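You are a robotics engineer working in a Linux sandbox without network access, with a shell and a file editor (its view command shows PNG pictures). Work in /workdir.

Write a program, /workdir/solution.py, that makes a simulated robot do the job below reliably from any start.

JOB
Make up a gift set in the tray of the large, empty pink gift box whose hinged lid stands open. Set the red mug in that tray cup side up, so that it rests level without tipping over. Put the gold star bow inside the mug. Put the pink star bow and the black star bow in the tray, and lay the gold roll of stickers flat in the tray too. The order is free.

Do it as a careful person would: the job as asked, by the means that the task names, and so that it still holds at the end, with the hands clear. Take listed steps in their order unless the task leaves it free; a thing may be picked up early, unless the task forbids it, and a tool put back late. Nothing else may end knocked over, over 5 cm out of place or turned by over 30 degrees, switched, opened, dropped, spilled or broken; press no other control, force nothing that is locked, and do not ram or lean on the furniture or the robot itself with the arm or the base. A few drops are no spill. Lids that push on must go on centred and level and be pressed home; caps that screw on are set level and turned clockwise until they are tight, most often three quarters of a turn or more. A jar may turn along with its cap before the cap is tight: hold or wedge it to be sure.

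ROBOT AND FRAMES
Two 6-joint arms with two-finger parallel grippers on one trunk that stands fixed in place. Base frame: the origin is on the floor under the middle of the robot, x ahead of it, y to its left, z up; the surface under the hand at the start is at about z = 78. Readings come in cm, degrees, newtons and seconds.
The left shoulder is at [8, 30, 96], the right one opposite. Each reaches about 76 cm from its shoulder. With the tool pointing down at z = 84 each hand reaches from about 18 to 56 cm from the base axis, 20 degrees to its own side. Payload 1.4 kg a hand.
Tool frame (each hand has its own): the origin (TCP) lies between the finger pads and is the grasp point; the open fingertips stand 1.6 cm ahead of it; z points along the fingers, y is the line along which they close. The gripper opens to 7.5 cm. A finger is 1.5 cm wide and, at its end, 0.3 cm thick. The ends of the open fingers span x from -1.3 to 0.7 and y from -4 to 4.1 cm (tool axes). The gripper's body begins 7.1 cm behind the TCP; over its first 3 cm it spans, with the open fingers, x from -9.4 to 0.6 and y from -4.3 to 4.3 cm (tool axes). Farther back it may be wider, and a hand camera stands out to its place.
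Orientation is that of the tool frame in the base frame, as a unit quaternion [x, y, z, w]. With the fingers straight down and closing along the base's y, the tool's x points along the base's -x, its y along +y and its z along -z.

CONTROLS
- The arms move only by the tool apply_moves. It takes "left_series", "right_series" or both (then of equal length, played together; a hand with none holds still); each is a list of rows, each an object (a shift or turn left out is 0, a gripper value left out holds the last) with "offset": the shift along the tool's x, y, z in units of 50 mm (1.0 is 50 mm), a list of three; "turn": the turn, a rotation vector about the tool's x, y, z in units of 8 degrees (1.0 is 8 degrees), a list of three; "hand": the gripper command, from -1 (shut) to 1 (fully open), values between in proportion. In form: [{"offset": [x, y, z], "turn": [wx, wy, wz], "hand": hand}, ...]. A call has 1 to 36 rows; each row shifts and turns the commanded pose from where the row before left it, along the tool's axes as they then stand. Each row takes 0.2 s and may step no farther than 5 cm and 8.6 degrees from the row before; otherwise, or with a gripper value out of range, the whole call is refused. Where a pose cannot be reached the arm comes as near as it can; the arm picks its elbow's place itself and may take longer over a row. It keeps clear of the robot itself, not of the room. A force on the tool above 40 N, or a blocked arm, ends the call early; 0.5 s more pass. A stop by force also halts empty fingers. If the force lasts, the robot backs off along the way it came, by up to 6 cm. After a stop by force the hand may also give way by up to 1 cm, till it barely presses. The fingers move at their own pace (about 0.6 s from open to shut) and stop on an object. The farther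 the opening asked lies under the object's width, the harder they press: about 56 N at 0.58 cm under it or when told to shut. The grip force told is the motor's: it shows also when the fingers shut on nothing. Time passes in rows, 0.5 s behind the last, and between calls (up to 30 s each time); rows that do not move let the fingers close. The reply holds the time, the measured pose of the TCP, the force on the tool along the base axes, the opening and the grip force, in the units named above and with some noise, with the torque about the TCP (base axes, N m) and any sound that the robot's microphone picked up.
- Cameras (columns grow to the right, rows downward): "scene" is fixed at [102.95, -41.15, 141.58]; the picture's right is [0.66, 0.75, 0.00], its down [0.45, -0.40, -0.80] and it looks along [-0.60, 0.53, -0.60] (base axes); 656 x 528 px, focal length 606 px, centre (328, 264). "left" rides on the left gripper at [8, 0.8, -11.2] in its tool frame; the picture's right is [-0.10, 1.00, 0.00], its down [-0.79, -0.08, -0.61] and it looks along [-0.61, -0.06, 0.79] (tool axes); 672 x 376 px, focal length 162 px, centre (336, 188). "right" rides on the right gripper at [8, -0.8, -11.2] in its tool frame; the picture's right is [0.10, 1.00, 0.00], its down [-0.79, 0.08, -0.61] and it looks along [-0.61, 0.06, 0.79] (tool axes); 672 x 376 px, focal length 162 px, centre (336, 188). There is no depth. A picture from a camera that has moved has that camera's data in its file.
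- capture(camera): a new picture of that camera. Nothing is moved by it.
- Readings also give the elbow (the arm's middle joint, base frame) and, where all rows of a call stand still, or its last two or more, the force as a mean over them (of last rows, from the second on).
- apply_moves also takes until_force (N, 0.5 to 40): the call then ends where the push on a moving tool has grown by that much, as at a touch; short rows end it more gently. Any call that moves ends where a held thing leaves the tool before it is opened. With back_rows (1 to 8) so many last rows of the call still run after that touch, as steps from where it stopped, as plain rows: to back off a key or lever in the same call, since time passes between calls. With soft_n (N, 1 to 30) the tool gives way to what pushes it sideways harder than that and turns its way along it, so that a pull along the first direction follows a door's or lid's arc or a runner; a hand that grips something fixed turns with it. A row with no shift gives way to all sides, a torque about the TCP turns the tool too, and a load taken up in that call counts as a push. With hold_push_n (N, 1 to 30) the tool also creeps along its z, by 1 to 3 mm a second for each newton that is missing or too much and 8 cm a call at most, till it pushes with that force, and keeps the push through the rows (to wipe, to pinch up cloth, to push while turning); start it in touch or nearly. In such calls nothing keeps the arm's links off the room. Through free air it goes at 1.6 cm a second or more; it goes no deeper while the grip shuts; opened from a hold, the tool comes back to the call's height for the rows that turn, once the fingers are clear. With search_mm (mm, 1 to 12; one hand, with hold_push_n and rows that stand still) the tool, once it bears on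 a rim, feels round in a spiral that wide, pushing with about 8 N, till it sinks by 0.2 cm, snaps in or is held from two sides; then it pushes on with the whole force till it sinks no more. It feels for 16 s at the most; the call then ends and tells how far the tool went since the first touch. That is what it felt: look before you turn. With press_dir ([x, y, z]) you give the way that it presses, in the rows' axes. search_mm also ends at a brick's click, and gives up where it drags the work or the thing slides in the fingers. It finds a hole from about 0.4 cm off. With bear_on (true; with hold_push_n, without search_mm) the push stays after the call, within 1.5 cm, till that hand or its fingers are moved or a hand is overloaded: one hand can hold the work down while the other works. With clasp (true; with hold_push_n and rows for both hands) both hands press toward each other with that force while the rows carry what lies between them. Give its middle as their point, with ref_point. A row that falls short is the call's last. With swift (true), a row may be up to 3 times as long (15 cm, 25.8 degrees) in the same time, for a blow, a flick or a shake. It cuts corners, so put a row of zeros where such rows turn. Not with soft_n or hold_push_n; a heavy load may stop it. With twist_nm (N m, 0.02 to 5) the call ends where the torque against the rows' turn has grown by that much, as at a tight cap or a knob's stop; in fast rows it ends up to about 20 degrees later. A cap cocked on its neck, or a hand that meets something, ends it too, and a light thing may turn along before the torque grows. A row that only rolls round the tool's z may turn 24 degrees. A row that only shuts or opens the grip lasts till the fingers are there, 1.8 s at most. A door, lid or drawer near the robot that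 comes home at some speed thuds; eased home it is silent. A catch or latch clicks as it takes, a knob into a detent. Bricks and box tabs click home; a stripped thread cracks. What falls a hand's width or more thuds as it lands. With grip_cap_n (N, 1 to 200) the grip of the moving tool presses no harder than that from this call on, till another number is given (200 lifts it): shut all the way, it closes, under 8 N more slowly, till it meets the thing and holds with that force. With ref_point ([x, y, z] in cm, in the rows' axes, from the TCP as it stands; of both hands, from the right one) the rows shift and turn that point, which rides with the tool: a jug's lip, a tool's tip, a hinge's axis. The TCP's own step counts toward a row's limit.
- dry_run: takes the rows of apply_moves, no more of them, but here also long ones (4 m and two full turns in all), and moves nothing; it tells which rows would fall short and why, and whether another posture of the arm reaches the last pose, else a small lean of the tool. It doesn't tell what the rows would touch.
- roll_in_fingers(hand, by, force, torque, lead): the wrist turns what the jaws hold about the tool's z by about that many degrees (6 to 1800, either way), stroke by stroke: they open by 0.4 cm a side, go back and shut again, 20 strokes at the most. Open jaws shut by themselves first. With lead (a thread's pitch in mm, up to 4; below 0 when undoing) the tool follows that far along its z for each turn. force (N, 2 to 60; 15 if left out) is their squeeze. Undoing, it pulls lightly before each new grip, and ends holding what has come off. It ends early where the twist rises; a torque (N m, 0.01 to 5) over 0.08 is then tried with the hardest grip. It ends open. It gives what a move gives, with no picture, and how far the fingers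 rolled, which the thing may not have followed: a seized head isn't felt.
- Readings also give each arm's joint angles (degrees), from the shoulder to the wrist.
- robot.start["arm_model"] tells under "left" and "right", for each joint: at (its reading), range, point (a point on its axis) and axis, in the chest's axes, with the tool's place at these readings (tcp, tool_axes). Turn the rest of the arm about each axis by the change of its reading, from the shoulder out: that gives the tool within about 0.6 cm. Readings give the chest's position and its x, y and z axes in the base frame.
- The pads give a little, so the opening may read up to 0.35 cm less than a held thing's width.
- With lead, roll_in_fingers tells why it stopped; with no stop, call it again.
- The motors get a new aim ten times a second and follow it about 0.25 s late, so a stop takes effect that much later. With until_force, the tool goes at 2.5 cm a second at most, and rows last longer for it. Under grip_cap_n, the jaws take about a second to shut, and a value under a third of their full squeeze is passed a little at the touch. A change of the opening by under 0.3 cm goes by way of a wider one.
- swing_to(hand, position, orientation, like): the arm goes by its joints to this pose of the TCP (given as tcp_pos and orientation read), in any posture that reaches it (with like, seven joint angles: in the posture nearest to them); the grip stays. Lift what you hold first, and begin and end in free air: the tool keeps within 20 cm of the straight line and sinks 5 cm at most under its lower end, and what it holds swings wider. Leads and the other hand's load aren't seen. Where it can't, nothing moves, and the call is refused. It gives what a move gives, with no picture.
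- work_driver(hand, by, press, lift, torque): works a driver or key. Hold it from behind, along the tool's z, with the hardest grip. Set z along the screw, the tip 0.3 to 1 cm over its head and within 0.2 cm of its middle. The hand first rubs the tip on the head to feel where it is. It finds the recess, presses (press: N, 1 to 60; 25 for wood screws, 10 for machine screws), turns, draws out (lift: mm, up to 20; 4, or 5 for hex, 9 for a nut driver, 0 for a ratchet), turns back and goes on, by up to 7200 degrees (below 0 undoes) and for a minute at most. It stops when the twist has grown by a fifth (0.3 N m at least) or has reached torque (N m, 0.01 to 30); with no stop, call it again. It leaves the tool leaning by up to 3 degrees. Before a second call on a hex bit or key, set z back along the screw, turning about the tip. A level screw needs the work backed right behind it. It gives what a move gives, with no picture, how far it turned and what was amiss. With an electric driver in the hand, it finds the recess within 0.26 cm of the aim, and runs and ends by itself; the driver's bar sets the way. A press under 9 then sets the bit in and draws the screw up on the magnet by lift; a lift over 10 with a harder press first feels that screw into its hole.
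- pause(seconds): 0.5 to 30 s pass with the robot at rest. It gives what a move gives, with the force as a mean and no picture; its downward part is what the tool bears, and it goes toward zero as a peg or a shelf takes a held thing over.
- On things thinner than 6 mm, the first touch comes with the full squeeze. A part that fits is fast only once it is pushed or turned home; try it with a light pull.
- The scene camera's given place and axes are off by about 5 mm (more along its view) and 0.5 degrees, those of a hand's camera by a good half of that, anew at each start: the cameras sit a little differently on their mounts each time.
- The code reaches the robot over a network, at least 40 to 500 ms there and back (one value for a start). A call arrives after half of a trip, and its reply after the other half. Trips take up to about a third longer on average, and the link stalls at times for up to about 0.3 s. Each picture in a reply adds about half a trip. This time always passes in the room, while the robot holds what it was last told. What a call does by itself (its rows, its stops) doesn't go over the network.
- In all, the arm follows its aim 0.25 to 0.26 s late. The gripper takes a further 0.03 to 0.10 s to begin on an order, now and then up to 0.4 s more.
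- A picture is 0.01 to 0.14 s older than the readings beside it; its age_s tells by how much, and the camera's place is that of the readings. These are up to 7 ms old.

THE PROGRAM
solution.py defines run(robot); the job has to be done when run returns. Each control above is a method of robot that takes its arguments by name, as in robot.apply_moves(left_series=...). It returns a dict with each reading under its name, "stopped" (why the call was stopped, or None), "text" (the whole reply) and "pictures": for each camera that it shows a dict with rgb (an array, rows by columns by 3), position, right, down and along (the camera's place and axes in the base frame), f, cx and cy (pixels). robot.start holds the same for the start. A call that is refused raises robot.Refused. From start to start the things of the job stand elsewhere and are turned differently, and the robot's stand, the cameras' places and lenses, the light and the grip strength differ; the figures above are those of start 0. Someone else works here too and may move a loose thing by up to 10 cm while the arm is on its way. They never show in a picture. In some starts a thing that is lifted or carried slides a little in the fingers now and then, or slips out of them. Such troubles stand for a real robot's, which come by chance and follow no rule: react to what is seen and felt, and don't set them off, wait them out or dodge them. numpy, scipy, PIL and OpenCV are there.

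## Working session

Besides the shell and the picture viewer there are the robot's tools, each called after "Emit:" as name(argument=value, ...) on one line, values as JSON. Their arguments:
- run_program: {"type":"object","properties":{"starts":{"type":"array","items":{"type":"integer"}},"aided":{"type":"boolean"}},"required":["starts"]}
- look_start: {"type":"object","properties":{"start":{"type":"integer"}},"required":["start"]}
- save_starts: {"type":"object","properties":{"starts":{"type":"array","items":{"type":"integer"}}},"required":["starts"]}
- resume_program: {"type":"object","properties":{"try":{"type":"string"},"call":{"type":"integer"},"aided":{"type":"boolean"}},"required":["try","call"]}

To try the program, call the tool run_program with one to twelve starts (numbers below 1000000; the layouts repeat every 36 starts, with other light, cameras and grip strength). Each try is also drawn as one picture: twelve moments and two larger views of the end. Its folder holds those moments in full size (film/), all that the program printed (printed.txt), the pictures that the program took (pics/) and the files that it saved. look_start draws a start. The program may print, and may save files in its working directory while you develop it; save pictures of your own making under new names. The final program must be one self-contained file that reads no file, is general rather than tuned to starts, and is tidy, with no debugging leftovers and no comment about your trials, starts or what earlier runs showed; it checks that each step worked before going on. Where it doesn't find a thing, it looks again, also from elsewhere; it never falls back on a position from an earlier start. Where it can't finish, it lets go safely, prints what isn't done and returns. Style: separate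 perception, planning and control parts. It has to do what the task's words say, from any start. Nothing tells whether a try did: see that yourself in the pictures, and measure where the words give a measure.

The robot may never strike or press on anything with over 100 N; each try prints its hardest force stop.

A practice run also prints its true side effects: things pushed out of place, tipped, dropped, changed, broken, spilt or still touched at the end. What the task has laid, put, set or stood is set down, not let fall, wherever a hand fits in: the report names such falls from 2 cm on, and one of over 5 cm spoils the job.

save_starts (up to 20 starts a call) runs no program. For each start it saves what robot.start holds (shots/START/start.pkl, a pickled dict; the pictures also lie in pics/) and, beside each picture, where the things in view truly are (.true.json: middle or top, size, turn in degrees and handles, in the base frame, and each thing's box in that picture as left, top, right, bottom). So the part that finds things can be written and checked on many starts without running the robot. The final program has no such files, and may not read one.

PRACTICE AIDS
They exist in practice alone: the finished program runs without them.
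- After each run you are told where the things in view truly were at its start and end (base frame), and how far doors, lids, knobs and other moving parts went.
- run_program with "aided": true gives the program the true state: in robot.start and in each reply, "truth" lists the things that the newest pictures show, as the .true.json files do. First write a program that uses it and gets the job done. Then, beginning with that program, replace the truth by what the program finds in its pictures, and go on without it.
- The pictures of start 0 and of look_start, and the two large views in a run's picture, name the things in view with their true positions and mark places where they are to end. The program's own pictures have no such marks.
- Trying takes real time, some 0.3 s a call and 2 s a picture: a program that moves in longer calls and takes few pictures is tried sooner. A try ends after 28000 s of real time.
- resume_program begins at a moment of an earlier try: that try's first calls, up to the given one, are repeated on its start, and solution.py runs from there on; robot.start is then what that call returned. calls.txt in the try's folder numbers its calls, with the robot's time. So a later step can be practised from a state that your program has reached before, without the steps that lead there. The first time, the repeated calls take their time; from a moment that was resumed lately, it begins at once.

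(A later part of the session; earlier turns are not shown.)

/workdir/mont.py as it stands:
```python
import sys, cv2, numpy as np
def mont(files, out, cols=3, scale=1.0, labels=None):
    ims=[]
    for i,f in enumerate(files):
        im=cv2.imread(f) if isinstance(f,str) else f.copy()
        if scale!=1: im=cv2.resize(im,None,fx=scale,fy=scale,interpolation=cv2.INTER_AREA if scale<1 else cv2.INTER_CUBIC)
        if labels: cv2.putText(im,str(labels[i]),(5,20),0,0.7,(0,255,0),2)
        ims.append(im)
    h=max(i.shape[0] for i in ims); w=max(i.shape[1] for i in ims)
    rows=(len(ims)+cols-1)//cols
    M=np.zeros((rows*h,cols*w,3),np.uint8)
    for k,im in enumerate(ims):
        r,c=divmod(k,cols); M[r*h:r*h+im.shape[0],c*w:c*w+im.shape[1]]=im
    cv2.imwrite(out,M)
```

Emit:
run_program(starts=[1012,1013,1014,1015,1016,1017,1018,1019,1020,1021,1022,1023])

```text
start 1012: the program ran to its end; ended at 307 s after 170 calls; force stops 0; side effects: none; picture: runs/049_start1012/film.png
truly, at the start (base frame, cm): mug middle [67.0, -20.1, 82.7], turned 64.0 degrees; pink large magnetic gift box tray top [51.6, -57.3, 78.2], turned -137.0 degrees; star bow middle [64.1, 3.0, 78.9], turned -150.0 degrees; star bow middle [58.0, -26.6, 78.9], turned -50.0 degrees; star bow middle [37.7, -14.2, 78.9], turned -1.0 degrees; seal sticker roll middle [26.7, -44.5, 79.5], turned 52.0 degrees; black rag middle [34.9, -32.1, 78.2]; cord offcut middle [17.6, -48.7, 78.2]; large magnetic gift box middle [51.6, -57.3, 81.5], turned -137.0 degrees
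truly, at the end (base frame, cm): mug middle [57.3, -60.3, 83.0], turned 32.0 degrees; pink large magnetic gift box tray top [51.6, -57.3, 78.2], turned -137.0 degrees; star bow middle [55.5, -61.5, 79.9], turned -76.0 degrees; star bow middle [56.1, -48.1, 79.2], turned -88.0 degrees; star bow middle [50.2, -54.7, 79.2], turned -87.0 degrees; seal sticker roll middle [40.4, -58.1, 79.8], turned 28.0 degrees; cord offcut middle [17.6, -48.7, 78.2]; large magnetic gift box middle [51.6, -57.3, 81.5], turned -137.0 degrees; black rag middle [34.9, -32.1, 78.2]; pink large magnetic gift box lid middle [65.8, -72.5, 96.8], turned to 125.0 degrees (shut 0.0, open 125.0); pink large magnetic gift box ribbon tab middle [68.2, -75.0, 106.4], turned to -124.6 degrees (shut -150.0, open 150.0)
truly, parts that move: pink large magnetic gift box lid turns from 0 (shut) to 125 (open) degrees: 125 at the start, 125 to 125 on the way, 125 at the end; pink large magnetic gift box ribbon tab turns from -150 (shut) to 150 (open) degrees: -124.6 at the start, -124.6 to -124.6 on the way, -124.6 at the end; gold magnetic gift box lid turns from 0 (shut) to 125 (open) degrees: -0 at the start, -0 to -0 on the way, -0 at the end; pink sliding gift box ribbon tab turns from -150 (shut) to 150 (open) degrees: -0 at the start, -0 to -0 on the way, -0 at the end; pink sliding gift box drawer slides from 0 (shut) to 100 (open) mm: -0 at the start, -0 to -0 on the way, -0 at the end; gold magnetic gift box ribbon tab turns from -150 (shut) to 150 (open) degrees: 0 at the start, 0 to 0 on the way, 0 at the end
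The gift set is made up.

start 1013: the program ran to its end; ended at 292 s after 175 calls; force stops 0; side effects: none; picture: runs/049_start1013/film.png
truly, at the start (base frame, cm): mug middle [64.1, 25.0, 82.7], turned -157.0 degrees; pink large magnetic gift box tray top [67.0, -9.0, 78.2], turned -92.0 degrees; star bow middle [37.1, 35.7, 78.9], turned 104.0 degrees; star bow middle [46.6, 15.8, 78.9], turned -68.0 degrees; star bow middle [36.1, 21.6, 78.9], turned 96.0 degrees; seal sticker roll middle [45.7, -21.5, 79.5], turned 176.0 degrees; cord offcut middle [36.9, -27.0, 78.2]; black rag middle [37.4, -3.0, 78.2]; ribbon spool middle [58.0, 59.0, 79.4], turned -164.0 degrees; large magnetic gift box middle [67.0, -9.0, 81.5], turned -92.0 degrees; gold magnetic gift box ribbon tab middle [75.8, 25.0, 79.3], turned to 0.0 degrees (shut -150.0, open 150.0); gold magnetic gift box lid middle [80.8, 25.0, 82.9], turned to -0.0 degrees (shut 0.0, open 125.0); magnetic gift box middle [82.0, 25.0, 80.5], turned -90.0 degrees
truly, at the end (base frame, cm): mug middle [62.4, 0.3, 83.0], turned -163.0 degrees; pink large magnetic gift box tray top [67.0, -9.0, 78.2], turned -92.0 degrees; star bow middle [64.3, 0.6, 79.9], turned 90.0 degrees; star bow middle [73.4, -18.4, 79.2], turned -104.0 degrees; star bow middle [62.3, -17.9, 79.2], turned 48.0 degrees; seal sticker roll middle [61.3, -8.7, 79.8], turned 146.0 degrees; ribbon spool middle [58.0, 59.0, 79.4], turned -164.0 degrees; cord offcut middle [36.9, -27.0, 78.2]
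truly, parts that move: gold magnetic gift box ribbon tab turns from -150 (shut) to 150 (open) degrees: 0 at the start, 0 to 0 on the way, 0 at the end; gold magnetic gift box lid turns from 0 (shut) to 125 (open) degrees: -0 at the start, -0 to -0 on the way, -0 at the end; pink sliding gift box ribbon tab turns from -150 (shut) to 150 (open) degrees: -0 at the start, -0 to -0 on the way, -0 at the end; pink sliding gift box drawer slides from 0 (shut) to 100 (open) mm: -0 at the start, -0 to -0 on the way, -0 at the end; pink large magnetic gift box lid turns from 0 (shut) to 125 (open) degrees: 125 at the start, 125 to 125 on the way, 125 at the end; pink large magnetic gift box ribbon tab turns from -150 (shut) to 150 (open) degrees: -124.6 at the start, -124.6 to -124.6 on the way, -124.6 at the end; pink magnetic gift box lid turns from 0 (shut) to 125 (open) degrees: -0 at the start, -0 to -0 on the way, -0 at the end; pink magnetic gift box ribbon tab turns from -150 (shut) to 150 (open) degrees: 0 at the start, 0 to 0 on the way, 0 at the end
The gift set is made up.

start 1014: the program ran to its end; ended at 368 s after 206 calls; force stops 0; side effects: none; picture: runs/049_start1014/film.png
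truly, at the start (base frame, cm): mug middle [57.4, 20.8, 82.7], turned 98.0 degrees; pink large magnetic gift box tray top [67.0, -14.0, 78.2], turned -92.0 degrees; star bow middle [37.9, 36.8, 78.9], turned 97.0 degrees; star bow middle [47.1, 4.7, 78.9], turned 83.0 degrees; star bow middle [22.6, 24.6, 79.0], turned -58.0 degrees; seal sticker roll middle [26.3, -24.4, 79.5], turned -122.0 degrees; cord offcut middle [36.9, -32.0, 78.2]; black rag middle [37.4, -8.0, 78.2]; ribbon spool middle [58.0, 54.0, 79.4], turned -164.0 degrees; large magnetic gift box middle [67.0, -14.0, 81.5], turned -92.0 degrees; gold magnetic gift box ribbon tab middle [75.8, 20.0, 79.3], turned to 0.0 degrees (shut -150.0, open 150.0); gold magnetic gift box lid middle [80.8, 20.0, 82.9], turned to -0.0 degrees (shut 0.0, open 125.0); sliding gift box middle [56.0, 70.0, 80.2], turned -180.0 degrees; magnetic gift box middle [82.0, 20.0, 80.5], turned -90.0 degrees
truly, at the end (base frame, cm): mug middle [62.5, -2.6, 83.0], turned 26.0 degrees; pink large magnetic gift box tray top [67.0, -14.0, 78.2], turned -92.0 degrees; star bow middle [73.4, -23.7, 79.2], turned 48.0 degrees; star bow middle [61.2, -23.3, 79.2], turned -171.0 degrees; seal sticker roll middle [62.8, -14.0, 79.8], turned 178.0 degrees; cord offcut middle [36.9, -32.0, 78.2]
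truly, parts that move: gold magnetic gift box ribbon tab turns from -150 (shut) to 150 (open) degrees: 0 at the start, 0 to 0 on the way, 0 at the end; gold magnetic gift box lid turns from 0 (shut) to 125 (open) degrees: -0 at the start, -0 to -0 on the way, -0 at the end; pink sliding gift box ribbon tab turns from -150 (shut) to 150 (open) degrees: -0 at the start, -0 to -0 on the way, -0 at the end; pink sliding gift box drawer slides from 0 (shut) to 100 (open) mm: -0 at the start, -0 to -0 on the way, -0 at the end; pink large magnetic gift box lid turns from 0 (shut) to 125 (open) degrees: 125 at the start, 125 to 125 on the way, 125 at the end; pink magnetic gift box lid turns from 0 (shut) to 125 (open) degrees: -0 at the start, -0 to -0 on the way, -0 at the end; pink large magnetic gift box ribbon tab turns from -150 (shut) to 150 (open) degrees: -124.6 at the start, -124.6 to -124.6 on the way, -124.6 at the end; pink magnetic gift box ribbon tab turns from -150 (shut) to 150 (open) degrees: 0 at the start, 0 to 0 on the way, 0 at the end
The gift set is made up.

start 1015: the program ran to its end; ended at 332 s after 213 calls; force stops 0; side effects: none; picture: runs/049_start1015/film.png
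truly, at the start (base frame, cm): mug middle [61.1, 20.3, 82.7], turned -104.0 degrees; pink large magnetic gift box tray top [72.0, -9.0, 78.2], turned -92.0 degrees; star bow middle [49.9, 38.1, 78.9], turned -76.0 degrees; star bow middle [44.2, 27.1, 78.9], turned 60.0 degrees; star bow middle [33.2, 15.2, 78.9], turned 108.0 degrees; seal sticker roll middle [51.6, -17.6, 79.5], turned 124.0 degrees; cord offcut middle [41.9, -27.0, 78.2]; black rag middle [42.4, -3.0, 78.2]; ribbon spool middle [63.0, 59.0, 79.4], turned -164.0 degrees; large magnetic gift box middle [72.0, -9.0, 81.5], turned -92.0 degrees; gold magnetic gift box ribbon tab middle [80.8, 25.0, 79.3], turned to 0.0 degrees (shut -150.0, open 150.0)
truly, at the end (base frame, cm): mug middle [66.3, 0.8, 83.0], turned -129.0 degrees; pink large magnetic gift box tray top [72.0, -9.0, 78.2], turned -92.0 degrees; star bow middle [67.0, 2.1, 79.9], turned -124.0 degrees; star bow middle [69.4, -6.6, 79.2], turned -52.0 degrees; star bow middle [64.3, -12.4, 79.2], turned 47.0 degrees; seal sticker roll middle [69.0, -19.0, 79.8], turned 79.0 degrees; cord offcut middle [41.9, -27.0, 78.2]
truly, parts that move: gold magnetic gift box ribbon tab turns from -150 (shut) to 150 (open) degrees: 0 at the start, 0 to 0 on the way, 0 at the end; gold magnetic gift box lid turns from 0 (shut) to 125 (open) degrees: -0 at the start, -0 to -0 on the way, -0 at the end; pink magnetic gift box ribbon tab turns from -150 (shut) to 150 (open) degrees: 0 at the start, 0 to 0 on the way, 0 at the end; pink sliding gift box drawer slides from 0 (shut) to 100 (open) mm: -0 at the start, -0 to -0 on the way, -0 at the end; pink sliding gift box ribbon tab turns from -150 (shut) to 150 (open) degrees: -0 at the start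, -0 to -0 on the way, -0 at the end; pink large magnetic gift box lid turns from 0 (shut) to 125 (open) degrees: 125 at the start, 125 to 125 on the way, 125 at the end; pink large magnetic gift box ribbon tab turns from -150 (shut) to 150 (open) degrees: -124.6 at the start, -124.6 to -124.6 on the way, -124.6 at the end
Setback: the red mug slipped out
Setback: the left arm was stopped: stopped in row 1 (left hand): the held thing left the tool; the commanded pose is now the measured one
The gift set is made up.

start 1016: the program ran to its end; ended at 368 s after 235 calls; force stops 0; side effects: none; picture: runs/049_start1016/film.png
truly, at the start (base frame, cm): mug middle [52.1, 15.5, 82.7], turned -65.0 degrees; pink large magnetic gift box tray top [62.0, -14.0, 78.2], turned -92.0 degrees; star bow middle [29.6, 29.4, 78.9], turned -9.0 degrees; star bow middle [30.2, 12.8, 78.9], turned -113.0 degrees; star bow middle [18.8, 14.3, 78.9], turned -105.0 degrees; seal sticker roll middle [29.9, -23.7, 79.5], turned -167.0 degrees; cord offcut middle [31.9, -32.0, 78.2]; black rag middle [32.4, -8.0, 78.2]; ribbon spool middle [53.0, 54.0, 79.4], turned -164.0 degrees; large magnetic gift box middle [62.0, -14.0, 81.5], turned -92.0 degrees; gold magnetic gift box ribbon tab middle [70.8, 20.0, 79.3], turned to 0.0 degrees (shut -150.0, open 150.0); pink sliding gift box ribbon tab middle [73.4, 44.0, 80.3], turned to -0.0 degrees (shut -150.0, open 150.0); gold magnetic gift box lid middle [75.8, 20.0, 82.9], turned to -0.0 degrees (shut 0.0, open 125.0); magnetic gift box middle [77.0, 20.0, 80.5], turned -90.0 degrees; sliding gift box middle [51.0, 70.0, 80.2], turned -180.0 degrees; pink sliding gift box drawer middle [80.8, 44.0, 79.8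], slid to -0.0 (shut 0.0, open 10.0)
truly, at the end (base frame, cm): mug middle [57.4, -4.3, 83.0], turned -37.0 degrees; pink large magnetic gift box tray top [62.0, -14.0, 78.2], turned -92.0 degrees; star bow middle [56.4, -3.1, 79.9], turned 39.0 degrees; star bow middle [57.3, -23.1, 79.2], turned -152.0 degrees; star bow middle [68.3, -23.3, 79.2], turned 116.0 degrees; seal sticker roll middle [56.6, -13.7, 79.8], turned 160.0 degrees; ribbon spool middle [53.0, 54.0, 79.4], turned -164.0 degrees; sliding gift box middle [51.0, 70.0, 80.2], turned -180.0 degrees; cord offcut middle [31.9, -32.0, 78.2]; pink magnetic gift box lid middle [69.6, 68.0, 83.9], turned to -0.0 degrees (shut 0.0, open 125.0); smoothing block middle [51.0, 87.0, 79.1], turned -100.0 degrees; magnetic gift box middle [71.0, 68.0, 81.0], turned -90.0 degrees
truly, parts that move: gold magnetic gift box ribbon tab turns from -150 (shut) to 150 (open) degrees: 0 at the start, 0 to 0 on the way, 0 at the end; pink sliding gift box ribbon tab turns from -150 (shut) to 150 (open) degrees: -0 at the start, -0 to -0 on the way, -0 at the end; gold magnetic gift box lid turns from 0 (shut) to 125 (open) degrees: -0 at the start, -0 to -0 on the way, -0 at the end; pink sliding gift box drawer slides from 0 (shut) to 100 (open) mm: -0 at the start, -0 to -0 on the way, -0 at the end; pink magnetic gift box ribbon tab turns from -150 (shut) to 150 (open) degrees: 0 at the start, 0 to 0 on the way, 0 at the end; pink magnetic gift box lid turns from 0 (shut) to 125 (open) degrees: -0 at the start, -0 to -0 on the way, -0 at the end; pink large magnetic gift box lid turns from 0 (shut) to 125 (open) degrees: 125 at the start, 125 to 125 on the way, 125 at the end; pink large magnetic gift box ribbon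 tab turns from -150 (shut) to 150 (open) degrees: -124.6 at the start, -124.7 to -124.6 on the way, -124.7 at the end
Setback: the gold star bow is not where it was
The gift set is made up.

start 1017: the program ran to its end; ended at 350 s after 230 calls; force stops 0; side effects: none; picture: runs/049_start1017/film.png
truly, at the start (base frame, cm): mug middle [68.2, 11.4, 82.7], turned -12.0 degrees; pink large magnetic gift box tray top [77.0, -24.0, 78.2], turned -92.0 degrees; star bow middle [48.2, 26.7, 78.9], turned -3.0 degrees; star bow middle [47.2, 1.4, 78.9], turned 101.0 degrees; star bow middle [35.8, 20.6, 78.9], turned 178.0 degrees; seal sticker roll middle [49.4, -32.3, 79.5], turned -128.0 degrees; cord offcut middle [46.9, -42.0, 78.2]; black rag middle [47.4, -18.0, 78.2]; ribbon spool middle [68.0, 44.0, 79.4], turned -164.0 degrees; large magnetic gift box middle [77.0, -24.0, 81.5], turned -92.0 degrees; sliding gift box middle [66.0, 60.0, 80.2], turned -180.0 degrees
truly, at the end (base frame, cm): mug middle [73.4, -13.4, 83.0], turned -2.0 degrees; pink large magnetic gift box tray top [77.0, -24.0, 78.2], turned -92.0 degrees; star bow middle [72.0, -13.5, 79.9], turned 2.0 degrees; star bow middle [74.9, -20.3, 79.2], turned 72.0 degrees; star bow middle [72.6, -27.4, 79.2], turned 146.0 degrees; seal sticker roll middle [72.9, -35.4, 79.8], turned -149.0 degrees; cord offcut middle [46.9, -42.0, 78.2]; sliding gift box middle [66.0, 60.0, 80.2], turned -180.0 degrees; ribbon spool middle [68.0, 44.0, 79.4], turned -164.0 degrees
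truly, parts that move: gold magnetic gift box ribbon tab turns from -150 (shut) to 150 (open) degrees: 0 at the start, 0 to 0 on the way, 0 at the end; pink magnetic gift box ribbon tab turns from -150 (shut) to 150 (open) degrees: 0 at the start, 0 to 0 on the way, 0 at the end; pink sliding gift box ribbon tab turns from -150 (shut) to 150 (open) degrees: -0 at the start, -0 to -0 on the way, -0 at the end; gold magnetic gift box lid turns from 0 (shut) to 125 (open) degrees: -0 at the start, -0 to -0 on the way, -0 at the end; pink sliding gift box drawer slides from 0 (shut) to 100 (open) mm: -0 at the start, -0 to -0 on the way, -0 at the end; pink large magnetic gift box lid turns from 0 (shut) to 125 (open) degrees: 125 at the start, 125 to 125 on the way, 125 at the end; pink magnetic gift box lid turns from 0 (shut) to 125 (open) degrees: -0 at the start, -0 to -0 on the way, -0 at the end; pink large magnetic gift box ribbon tab turns from -150 (shut) to 150 (open) degrees: -124.6 at the start, -124.6 to -124.6 on the way, -124.6 at the end
Setback: the black star bow is not where it was
The gift set is made up.

start 1018: the program ran to its end; ended at 337 s after 180 calls; force stops 0; side effects: none; picture: runs/049_start1018/film.png
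truly, at the start (base frame, cm): mug middle [50.5, 24.7, 82.7], turned 77.0 degrees; pink large magnetic gift box tray top [67.0, -4.0, 78.2], turned -92.0 degrees; star bow middle [38.1, 39.8, 78.9], turned -115.0 degrees; star bow middle [38.4, 18.8, 78.9], turned 27.0 degrees; star bow middle [27.9, 28.4, 78.9], turned -162.0 degrees; seal sticker roll middle [47.4, -26.4, 79.5], turned -105.0 degrees; cord offcut middle [36.9, -22.0, 78.2]; black rag middle [37.4, 2.0, 78.2]; gold magnetic gift box ribbon tab middle [75.8, 30.0, 79.3], turned to 0.0 degrees (shut -150.0, open 150.0); large magnetic gift box middle [67.0, -4.0, 81.5], turned -92.0 degrees; ribbon spool middle [58.0, 64.0, 79.4], turned -164.0 degrees; gold magnetic gift box lid middle [80.8, 30.0, 82.9], turned to -0.0 degrees (shut 0.0, open 125.0); magnetic gift box middle [82.0, 30.0, 80.5], turned -90.0 degrees
truly, at the end (base frame, cm): mug middle [62.0, 7.7, 83.0], turned 29.0 degrees; pink large magnetic gift box tray top [67.0, -4.0, 78.2], turned -92.0 degrees; star bow middle [60.9, 6.8, 79.9], turned 156.0 degrees; star bow middle [63.0, -4.6, 79.2], turned -25.0 degrees; star bow middle [63.4, -12.7, 79.2], turned 144.0 degrees; seal sticker roll middle [70.1, -7.4, 79.8], turned -70.0 degrees; cord offcut middle [36.9, -22.0, 78.2]
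truly, parts that move: gold magnetic gift box ribbon tab turns from -150 (shut) to 150 (open) degrees: 0 at the start, 0 to 0 on the way, 0 at the end; gold magnetic gift box lid turns from 0 (shut) to 125 (open) degrees: -0 at the start, -0 to -0 on the way, -0 at the end; pink large magnetic gift box lid turns from 0 (shut) to 125 (open) degrees: 125 at the start, 125 to 125 on the way, 125 at the end; pink sliding gift box ribbon tab turns from -150 (shut) to 150 (open) degrees: -0 at the start, -0 to -0 on the way, -0 at the end; pink large magnetic gift box ribbon tab turns from -150 (shut) to 150 (open) degrees: -124.6 at the start, -124.6 to -124.6 on the way, -124.6 at the end
The gift set is made up.

start 1019: the program ran to its end; ended at 347 s after 181 calls; force stops 0; side effects: none; picture: runs/049_start1019/film.png
truly, at the start (base frame, cm): mug middle [62.8, 17.2, 82.7], turned -45.0 degrees; pink large magnetic gift box tray top [67.0, -14.0, 78.2], turned -92.0 degrees; star bow middle [47.4, 21.8, 78.9], turned 42.0 degrees; star bow middle [27.5, 19.8, 78.9], turned -134.0 degrees; star bow middle [38.5, 20.0, 78.9], turned 78.0 degrees; seal sticker roll middle [40.3, -26.4, 79.5], turned -82.0 degrees; cord offcut middle [36.9, -32.0, 78.2]; black rag middle [37.4, -8.0, 78.2]; ribbon spool middle [58.0, 54.0, 79.4], turned -164.0 degrees; large magnetic gift box middle [67.0, -14.0, 81.5], turned -92.0 degrees; gold magnetic gift box ribbon tab middle [75.8, 20.0, 79.3], turned to 0.0 degrees (shut -150.0, open 150.0); gold magnetic gift box lid middle [80.8, 20.0, 82.9], turned to -0.0 degrees (shut 0.0, open 125.0); sliding gift box middle [56.0, 70.0, 80.2], turned -180.0 degrees; magnetic gift box middle [82.0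, 20.0, 80.5], turned -90.0 degrees
truly, at the end (base frame, cm): mug middle [61.6, -4.5, 83.0], turned -59.0 degrees; pink large magnetic gift box tray top [67.0, -14.0, 78.2], turned -92.0 degrees; star bow middle [60.9, -3.1, 79.9], turned -177.0 degrees; star bow middle [61.5, -22.9, 79.2], turned 166.0 degrees; star bow middle [62.3, -14.7, 79.2], turned 38.0 degrees; seal sticker roll middle [73.8, -21.2, 79.8], turned -102.0 degrees; cord offcut middle [36.9, -32.0, 78.2]; ribbon spool middle [58.0, 54.0, 79.4], turned -164.0 degrees
truly, parts that move: gold magnetic gift box ribbon tab turns from -150 (shut) to 150 (open) degrees: 0 at the start, 0 to 0 on the way, 0 at the end; gold magnetic gift box lid turns from 0 (shut) to 125 (open) degrees: -0 at the start, -0 to -0 on the way, -0 at the end; pink sliding gift box drawer slides from 0 (shut) to 100 (open) mm: -0 at the start, -0 to -0 on the way, -0 at the end; pink large magnetic gift box lid turns from 0 (shut) to 125 (open) degrees: 125 at the start, 125 to 125 on the way, 125 at the end; pink sliding gift box ribbon tab turns from -150 (shut) to 150 (open) degrees: -0 at the start, -0 to -0 on the way, -0 at the end; pink large magnetic gift box ribbon tab turns from -150 (shut) to 150 (open) degrees: -124.6 at the start, -124.7 to -124.6 on the way, -124.7 at the end; pink magnetic gift box lid turns from 0 (shut) to 125 (open) degrees: -0 at the start, -0 to -0 on the way, -0 at the end; pink magnetic gift box ribbon tab turns from -150 (shut) to 150 (open) degrees: 0 at the start, 0 to 0 on the way, 0 at the end
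The gift set is made up.

start 1020: the program ran to its end; ended at 308 s after 193 calls; force stops 0; side effects: none; picture: runs/049_start1020/film.png
truly, at the start (base frame, cm): mug middle [68.3, 22.1, 82.7], turned 56.0 degrees; pink large magnetic gift box tray top [72.0, -9.0, 78.2], turned -92.0 degrees; star bow middle [54.2, 19.2, 78.9], turned 138.0 degrees; star bow middle [44.2, 14.9, 78.9], turned 74.0 degrees; star bow middle [36.6, 28.1, 78.9], turned -101.0 degrees; seal sticker roll middle [49.2, -19.9, 79.5], turned -91.0 degrees; cord offcut middle [41.9, -27.0, 78.2]; black rag middle [42.4, -3.0, 78.2]; ribbon spool middle [63.0, 59.0, 79.4], turned -164.0 degrees; large magnetic gift box middle [72.0, -9.0, 81.5], turned -92.0 degrees; gold magnetic gift box ribbon tab middle [80.8, 25.0, 79.3], turned to 0.0 degrees (shut -150.0, open 150.0)
truly, at the end (base frame, cm): mug middle [67.4, 2.5, 83.0], turned 27.0 degrees; pink large magnetic gift box tray top [72.0, -9.0, 78.2], turned -92.0 degrees; star bow middle [66.3, 1.5, 79.9], turned 118.0 degrees; star bow middle [64.7, -13.7, 79.2], turned 19.0 degrees; star bow middle [68.1, -7.1, 79.2], turned -156.0 degrees; seal sticker roll middle [69.6, -19.0, 79.8], turned -122.0 degrees; cord offcut middle [41.9, -27.0, 78.2]; ribbon spool middle [63.0, 59.0, 79.4], turned -164.0 degrees; sliding gift box middle [61.0, 75.0, 80.2], turned -180.0 degrees
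truly, parts that move: gold magnetic gift box ribbon tab turns from -150 (shut) to 150 (open) degrees: 0 at the start, 0 to 0 on the way, 0 at the end; gold magnetic gift box lid turns from 0 (shut) to 125 (open) degrees: -0 at the start, -0 to -0 on the way, -0 at the end; pink sliding gift box ribbon tab turns from -150 (shut) to 150 (open) degrees: -0 at the start, -0 to -0 on the way, -0 at the end; pink large magnetic gift box lid turns from 0 (shut) to 125 (open) degrees: 125 at the start, 125 to 125 on the way, 125 at the end; pink sliding gift box drawer slides from 0 (shut) to 100 (open) mm: -0 at the start, -0 to -0 on the way, -0 at the end; pink large magnetic gift box ribbon tab turns from -150 (shut) to 150 (open) degrees: -124.6 at the start, -124.6 to -124.6 on the way, -124.6 at the end; pink magnetic gift box ribbon tab turns from -150 (shut) to 150 (open) degrees: 0 at the start, 0 to 0 on the way, 0 at the end
Setback: the gold roll of stickers is not where it was
The gift set is made up.

start 1021: the program ran to its end; ended at 296 s after 172 calls; force stops 0; side effects: none; picture: runs/049_start1021/film.png
truly, at the start (base frame, cm): mug middle [67.9, 24.7, 82.7], turned -39.0 degrees; pink large magnetic gift box tray top [72.0, -9.0, 78.2], turned -92.0 degrees; star bow middle [42.4, 39.0, 78.9], turned 179.0 degrees; star bow middle [47.7, 21.9, 78.9], turned -19.0 degrees; star bow middle [27.8, 13.5, 78.9], turned 113.0 degrees; seal sticker roll middle [42.2, -20.9, 79.5], turned 147.0 degrees; cord offcut middle [41.9, -27.0, 78.2]; black rag middle [42.4, -3.0, 78.2]; ribbon spool middle [63.0, 59.0, 79.4], turned -164.0 degrees; large magnetic gift box middle [72.0, -9.0, 81.5], turned -92.0 degrees; gold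 magnetic gift box ribbon tab middle [80.8, 25.0, 79.3], turned to 0.0 degrees (shut -150.0, open 150.0)
truly, at the end (base frame, cm): mug middle [69.0, 1.1, 83.0], turned -17.0 degrees; pink large magnetic gift box tray top [72.0, -9.0, 78.2], turned -92.0 degrees; star bow middle [66.5, 1.5, 79.9], turned -173.0 degrees; star bow middle [69.7, -19.8, 79.2], turned -79.0 degrees; star bow middle [67.3, -14.1, 79.2], turned 65.0 degrees; seal sticker roll middle [69.4, -7.3, 79.8], turned 132.0 degrees; ribbon spool middle [63.0, 59.0, 79.4], turned -164.0 degrees; cord offcut middle [41.9, -27.0, 78.2]
truly, parts that move: gold magnetic gift box ribbon tab turns from -150 (shut) to 150 (open) degrees: 0 at the start, 0 to 0 on the way, 0 at the end; pink sliding gift box ribbon tab turns from -150 (shut) to 150 (open) degrees: -0 at the start, -0 to -0 on the way, -0 at the end; gold magnetic gift box lid turns from 0 (shut) to 125 (open) degrees: -0 at the start, -0 to -0 on the way, -0 at the end; pink sliding gift box drawer slides from 0 (shut) to 100 (open) mm: -0 at the start, -0 to -0 on the way, -0 at the end; pink large magnetic gift box lid turns from 0 (shut) to 125 (open) degrees: 125 at the start, 125 to 125 on the way, 125 at the end; pink large magnetic gift box ribbon tab turns from -150 (shut) to 150 (open) degrees: -124.6 at the start, -124.6 to -124.6 on the way, -124.6 at the end; pink magnetic gift box ribbon tab turns from -150 (shut) to 150 (open) degrees: 0 at the start, 0 to 0 on the way, 0 at the end
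The gift set is made up.

start 1022: the program ran to its end; ended at 394 s after 214 calls; force stops 0; side effects: none; picture: runs/049_start1022/film.png
truly, at the start (base frame, cm): mug middle [72.9, 5.5, 82.7], turned 170.0 degrees; pink large magnetic gift box tray top [72.0, -19.0, 78.2], turned -92.0 degrees; star bow middle [49.3, 24.2, 78.9], turned 54.0 degrees; star bow middle [43.1, 13.6, 78.9], turned 102.0 degrees; star bow middle [33.8, 22.5, 78.9], turned -106.0 degrees; seal sticker roll middle [53.4, -40.2, 79.5], turned 17.0 degrees; cord offcut middle [41.9, -37.0, 78.2]; black rag middle [42.4, -13.0, 78.2]; ribbon spool middle [63.0, 49.0, 79.4], turned -164.0 degrees; large magnetic gift box middle [72.0, -19.0, 81.5], turned -92.0 degrees; sliding gift box middle [61.0, 65.0, 80.2], turned -180.0 degrees
truly, at the end (base frame, cm): mug middle [71.9, -24.0, 83.0], turned 72.0 degrees; pink large magnetic gift box tray top [72.0, -19.0, 78.2], turned -92.0 degrees; star bow middle [71.2, -25.8, 79.9], turned 84.0 degrees; star bow middle [67.6, -18.3, 79.2], turned -158.0 degrees; seal sticker roll middle [68.4, -9.0, 79.8], turned 29.0 degrees; cord offcut middle [41.9, -37.0, 78.2]; ribbon spool middle [63.0, 49.0, 79.4], turned -164.0 degrees
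truly, parts that move: pink magnetic gift box ribbon tab turns from -150 (shut) to 150 (open) degrees: 0 at the start, 0 to 0 on the way, 0 at the end; gold magnetic gift box lid turns from 0 (shut) to 125 (open) degrees: -0 at the start, -0 to -0 on the way, -0 at the end; gold magnetic gift box ribbon tab turns from -150 (shut) to 150 (open) degrees: 0 at the start, 0 to 0 on the way, 0 at the end; pink sliding gift box ribbon tab turns from -150 (shut) to 150 (open) degrees: -0 at the start, -0 to -0 on the way, -0 at the end; pink sliding gift box drawer slides from 0 (shut) to 100 (open) mm: -0 at the start, -0 to -0 on the way, -0 at the end; pink large magnetic gift box lid turns from 0 (shut) to 125 (open) degrees: 125 at the start, 125 to 125 on the way, 125 at the end; pink large magnetic gift box ribbon tab turns from -150 (shut) to 150 (open) degrees: -124.6 at the start, -124.7 to -124.6 on the way, -124.7 at the end
The gift set is made up.

start 1023: the program ran to its end; ended at 275 s after 165 calls; force stops 0; side effects: none; picture: runs/049_start1023/film.png
truly, at the start (base frame, cm): mug middle [73.2, -15.2, 82.7], turned 154.0 degrees; pink large magnetic gift box tray top [77.0, -44.0, 78.2], turned -92.0 degrees; star bow middle [51.9, 4.3, 78.9], turned -41.0 degrees; star bow middle [55.9, -16.9, 78.9], turned 94.0 degrees; star bow middle [36.9, -23.7, 78.9], turned 21.0 degrees; seal sticker roll middle [47.6, -52.0, 79.5], turned -65.0 degrees; black rag middle [47.4, -38.0, 78.2]; sliding gift box middle [66.0, 40.0, 80.2], turned -180.0 degrees; ribbon spool middle [68.0, 24.0, 79.4], turned -164.0 degrees; cord offcut middle [46.9, -62.0, 78.2]; smoothing block middle [66.0, 57.0, 79.1], turned -100.0 degrees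; pink magnetic gift box ribbon tab middle [78.3, 38.0, 79.6], turned to 0.0 degrees (shut -150.0, open 150.0); large magnetic gift box middle [77.0, -44.0, 81.5], turned -92.0 degrees
truly, at the end (base frame, cm): mug middle [70.3, -53.2, 83.0], turned 123.0 degrees; pink large magnetic gift box tray top [77.0, -44.0, 78.2], turned -92.0 degrees; star bow middle [71.6, -54.7, 79.9], turned -80.0 degrees; star bow middle [70.8, -37.3, 79.2], turned 71.0 degrees; star bow middle [74.5, -32.1, 79.2], turned 7.0 degrees; seal sticker roll middle [73.0, -45.3, 79.8], turned -30.0 degrees; cord offcut middle [46.9, -62.0, 78.2]; black rag middle [47.4, -38.0, 78.2]; smoothing block middle [66.0, 57.0, 79.1], turned -100.0 degrees; sliding gift box middle [66.0, 40.0, 80.2], turned -180.0 degrees
truly, parts that move: pink magnetic gift box ribbon tab turns from -150 (shut) to 150 (open) degrees: 0 at the start, 0 to 0 on the way, 0 at the end; gold magnetic gift box ribbon tab turns from -150 (shut) to 150 (open) degrees: 0 at the start, 0 to 0 on the way, 0 at the end; pink sliding gift box ribbon tab turns from -150 (shut) to 150 (open) degrees: -0 at the start, -0 to -0 on the way, -0 at the end; gold magnetic gift box lid turns from 0 (shut) to 125 (open) degrees: -0 at the start, -0 to -0 on the way, -0 at the end; pink large magnetic gift box lid turns from 0 (shut) to 125 (open) degrees: 125 at the start, 125 to 125 on the way, 125 at the end; pink sliding gift box drawer slides from 0 (shut) to 100 (open) mm: -0 at the start, -0 to -0 on the way, -0 at the end; pink large magnetic gift box ribbon tab turns from -150 (shut) to 150 (open) degrees: -124.6 at the start, -124.6 to -124.6 on the way, -124.6 at the end
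The gift set is made up.
```

```bash
cd /workdir && cmp solution.py final_v3.py && cat inmug.py && ls runs/049_start1014 runs/049_start1014/film && ls runs/049_start1014/pics/*.png | tail -4 && ls runs/049_start1022/pics/*.png | tail -4; grep -n -iE "left the tool|thud|sound" runs/049_start1015/calls.txt | cut -c1-220
```

```text
# usage: inmug.py run start:sx,sy:ex,ey ...   crops of the hand pictures that look most steeply into the mug
import sys,glob,json,numpy as np,cv2
run=sys.argv[1]; rows=[]
for a in sys.argv[2:]:
    s,*places=a.split(':'); tiles=[]
    fs=sorted(glob.glob(f'runs/{run}_start{s}/pics/*_left.json')+glob.glob(f'runs/{run}_start{s}/pics/*_right.json'))
    for k,pl in enumerate(places):
        p=np.array([*map(float,pl.split(',')),84.]); c=[]
        for i,f in enumerate(fs):
            if k==0 and i<6 or k==1 and i<len(fs)-5: continue
            j=json.load(open(f)); d=p-np.array(j['position']); l=np.array([j['right'],j['down'],j['along']])@d
            if l[2]<3: continue
            u=np.array([j['cx'],j['cy']])+j['f']*l[:2]/l[2]
            if not(0<u[0]<672 and 0<u[1]<376): continue
            c.append((np.hypot(*d[:2])/-d[2],f,u,j['f']*9/l[2]))
        for _,f,u,r in (sorted(c,key=lambda x:x[0])+[(0,None,0,0)]*3)[:3]:
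            if f is None: tiles.append(np.zeros((200,200,3),np.uint8)); continue
            im=cv2.imread(f[:-4]+'png'); r=int(r)
            t=cv2.resize(cv2.getRectSubPix(im,(2*r,2*r),tuple(map(float,u))),(200,200),interpolation=cv2.INTER_CUBIC)
            t=(255*(t/255.)**0.65).astype(np.uint8)
            cv2.putText(t,f"{s} {f.split('/')[-1][:5]}",(2,14),0,0.5,(0,255,0),1); tiles.append(t)
    rows.append(np.hstack(tiles))
cv2.imwrite('v/inmug.png',np.vstack(rows))
runs/049_start1014:
calls.txt
film
film.png
pics
printed.txt
solution.py

runs/049_start1014/film:
00_0s.png
01_30s.png
02_46s.png
03_82s.png
04_101s.png
05_123s.png
06_147s.png
07_180s.png
08_220s.png
09_270s.png
10_320s.png
11_368s.png
runs/049_start1014/pics/223_left.png
runs/049_start1014/pics/224_scene.png
runs/049_start1014/pics/232_right.png
runs/049_start1014/pics/237_scene.png
runs/049_start1022/pics/238_right.png
runs/049_start1022/pics/239_scene.png
runs/049_start1022/pics/243_right.png
runs/049_start1022/pics/248_scene.png
```

View /workdir/runs/049_start1022/film.png

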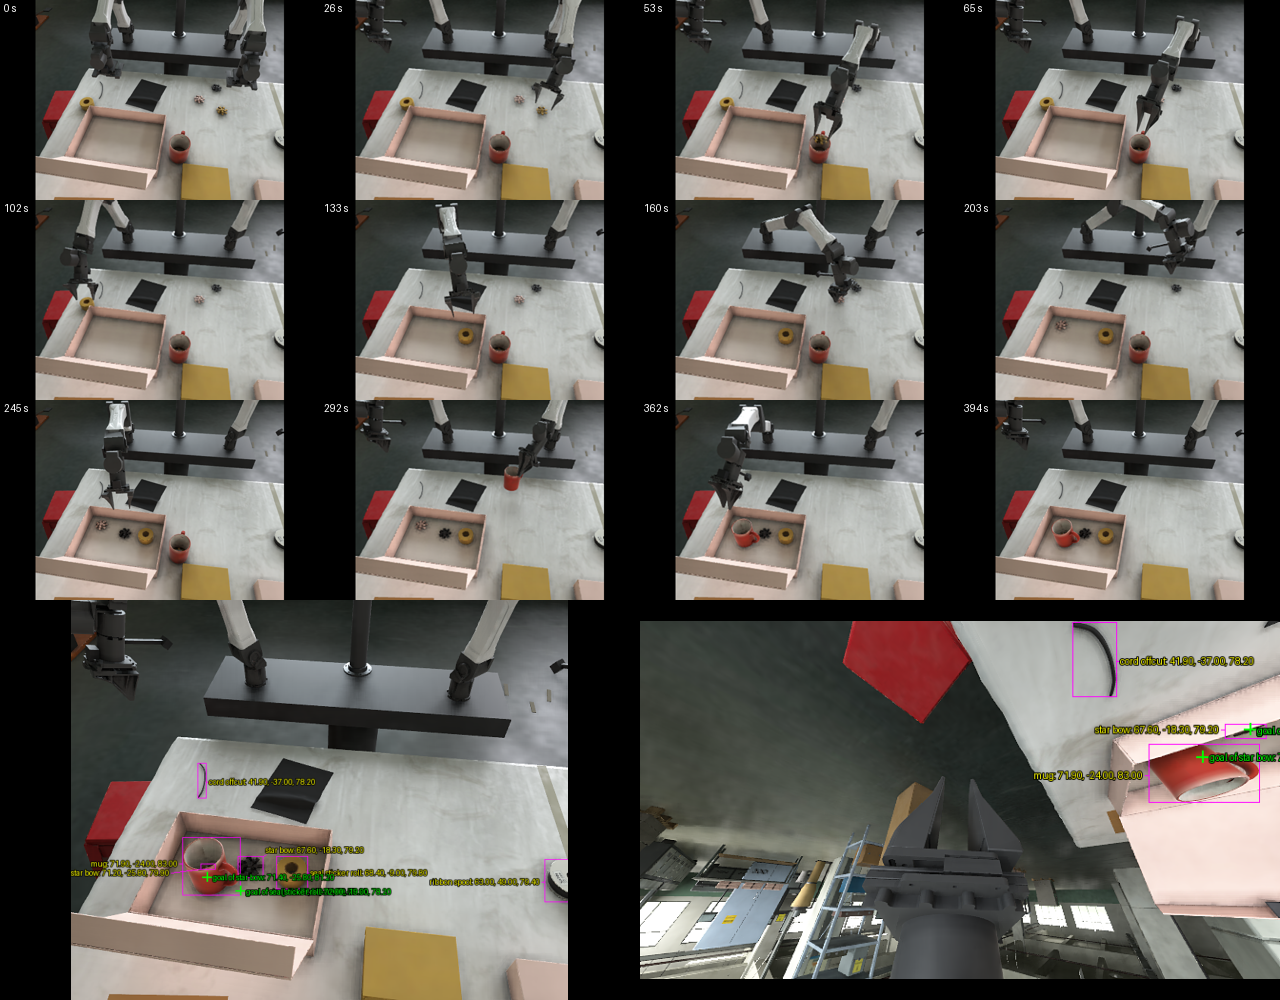

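```bash
cd /workdir && python3 - <<'EOF'
from mont import mont
mont(['runs/049_start1022/pics/243_right.png','runs/049_start1022/pics/238_right.png','runs/049_start1014/pics/232_right.png','runs/049_start1014/pics/237_scene.png'],'v/a.png',2,1.0)
EOF
python3 inmug.py 049 1014:57.7,18.9:60.8,-3.4; cat runs/049_start1015/printed.txt; ls runs/049_start1015/film; head -5 runs/049_start1015/calls.txt | cut -c1-250; grep -n -iE "stop|held" runs/049_start1015/calls.txt | cut -c1-200 | head
```

```text
Setback: the red mug slipped out
Setback: the left arm was stopped: stopped in row 1 (left hand): the held thing left the tool; the commanded pose is now the measured one
The gift set is made up.
00_0s.png
01_26s.png
02_40s.png
03_74s.png
04_97s.png
05_124s.png
06_151s.png
07_180s.png
08_222s.png
09_258s.png
10_304s.png
11_332s.png
1 6.5 s apply_moves
2 7.3 s swing_to
3 8.1 s apply_moves
4 9.9 s apply_moves
5 10.7 s swing_to
```

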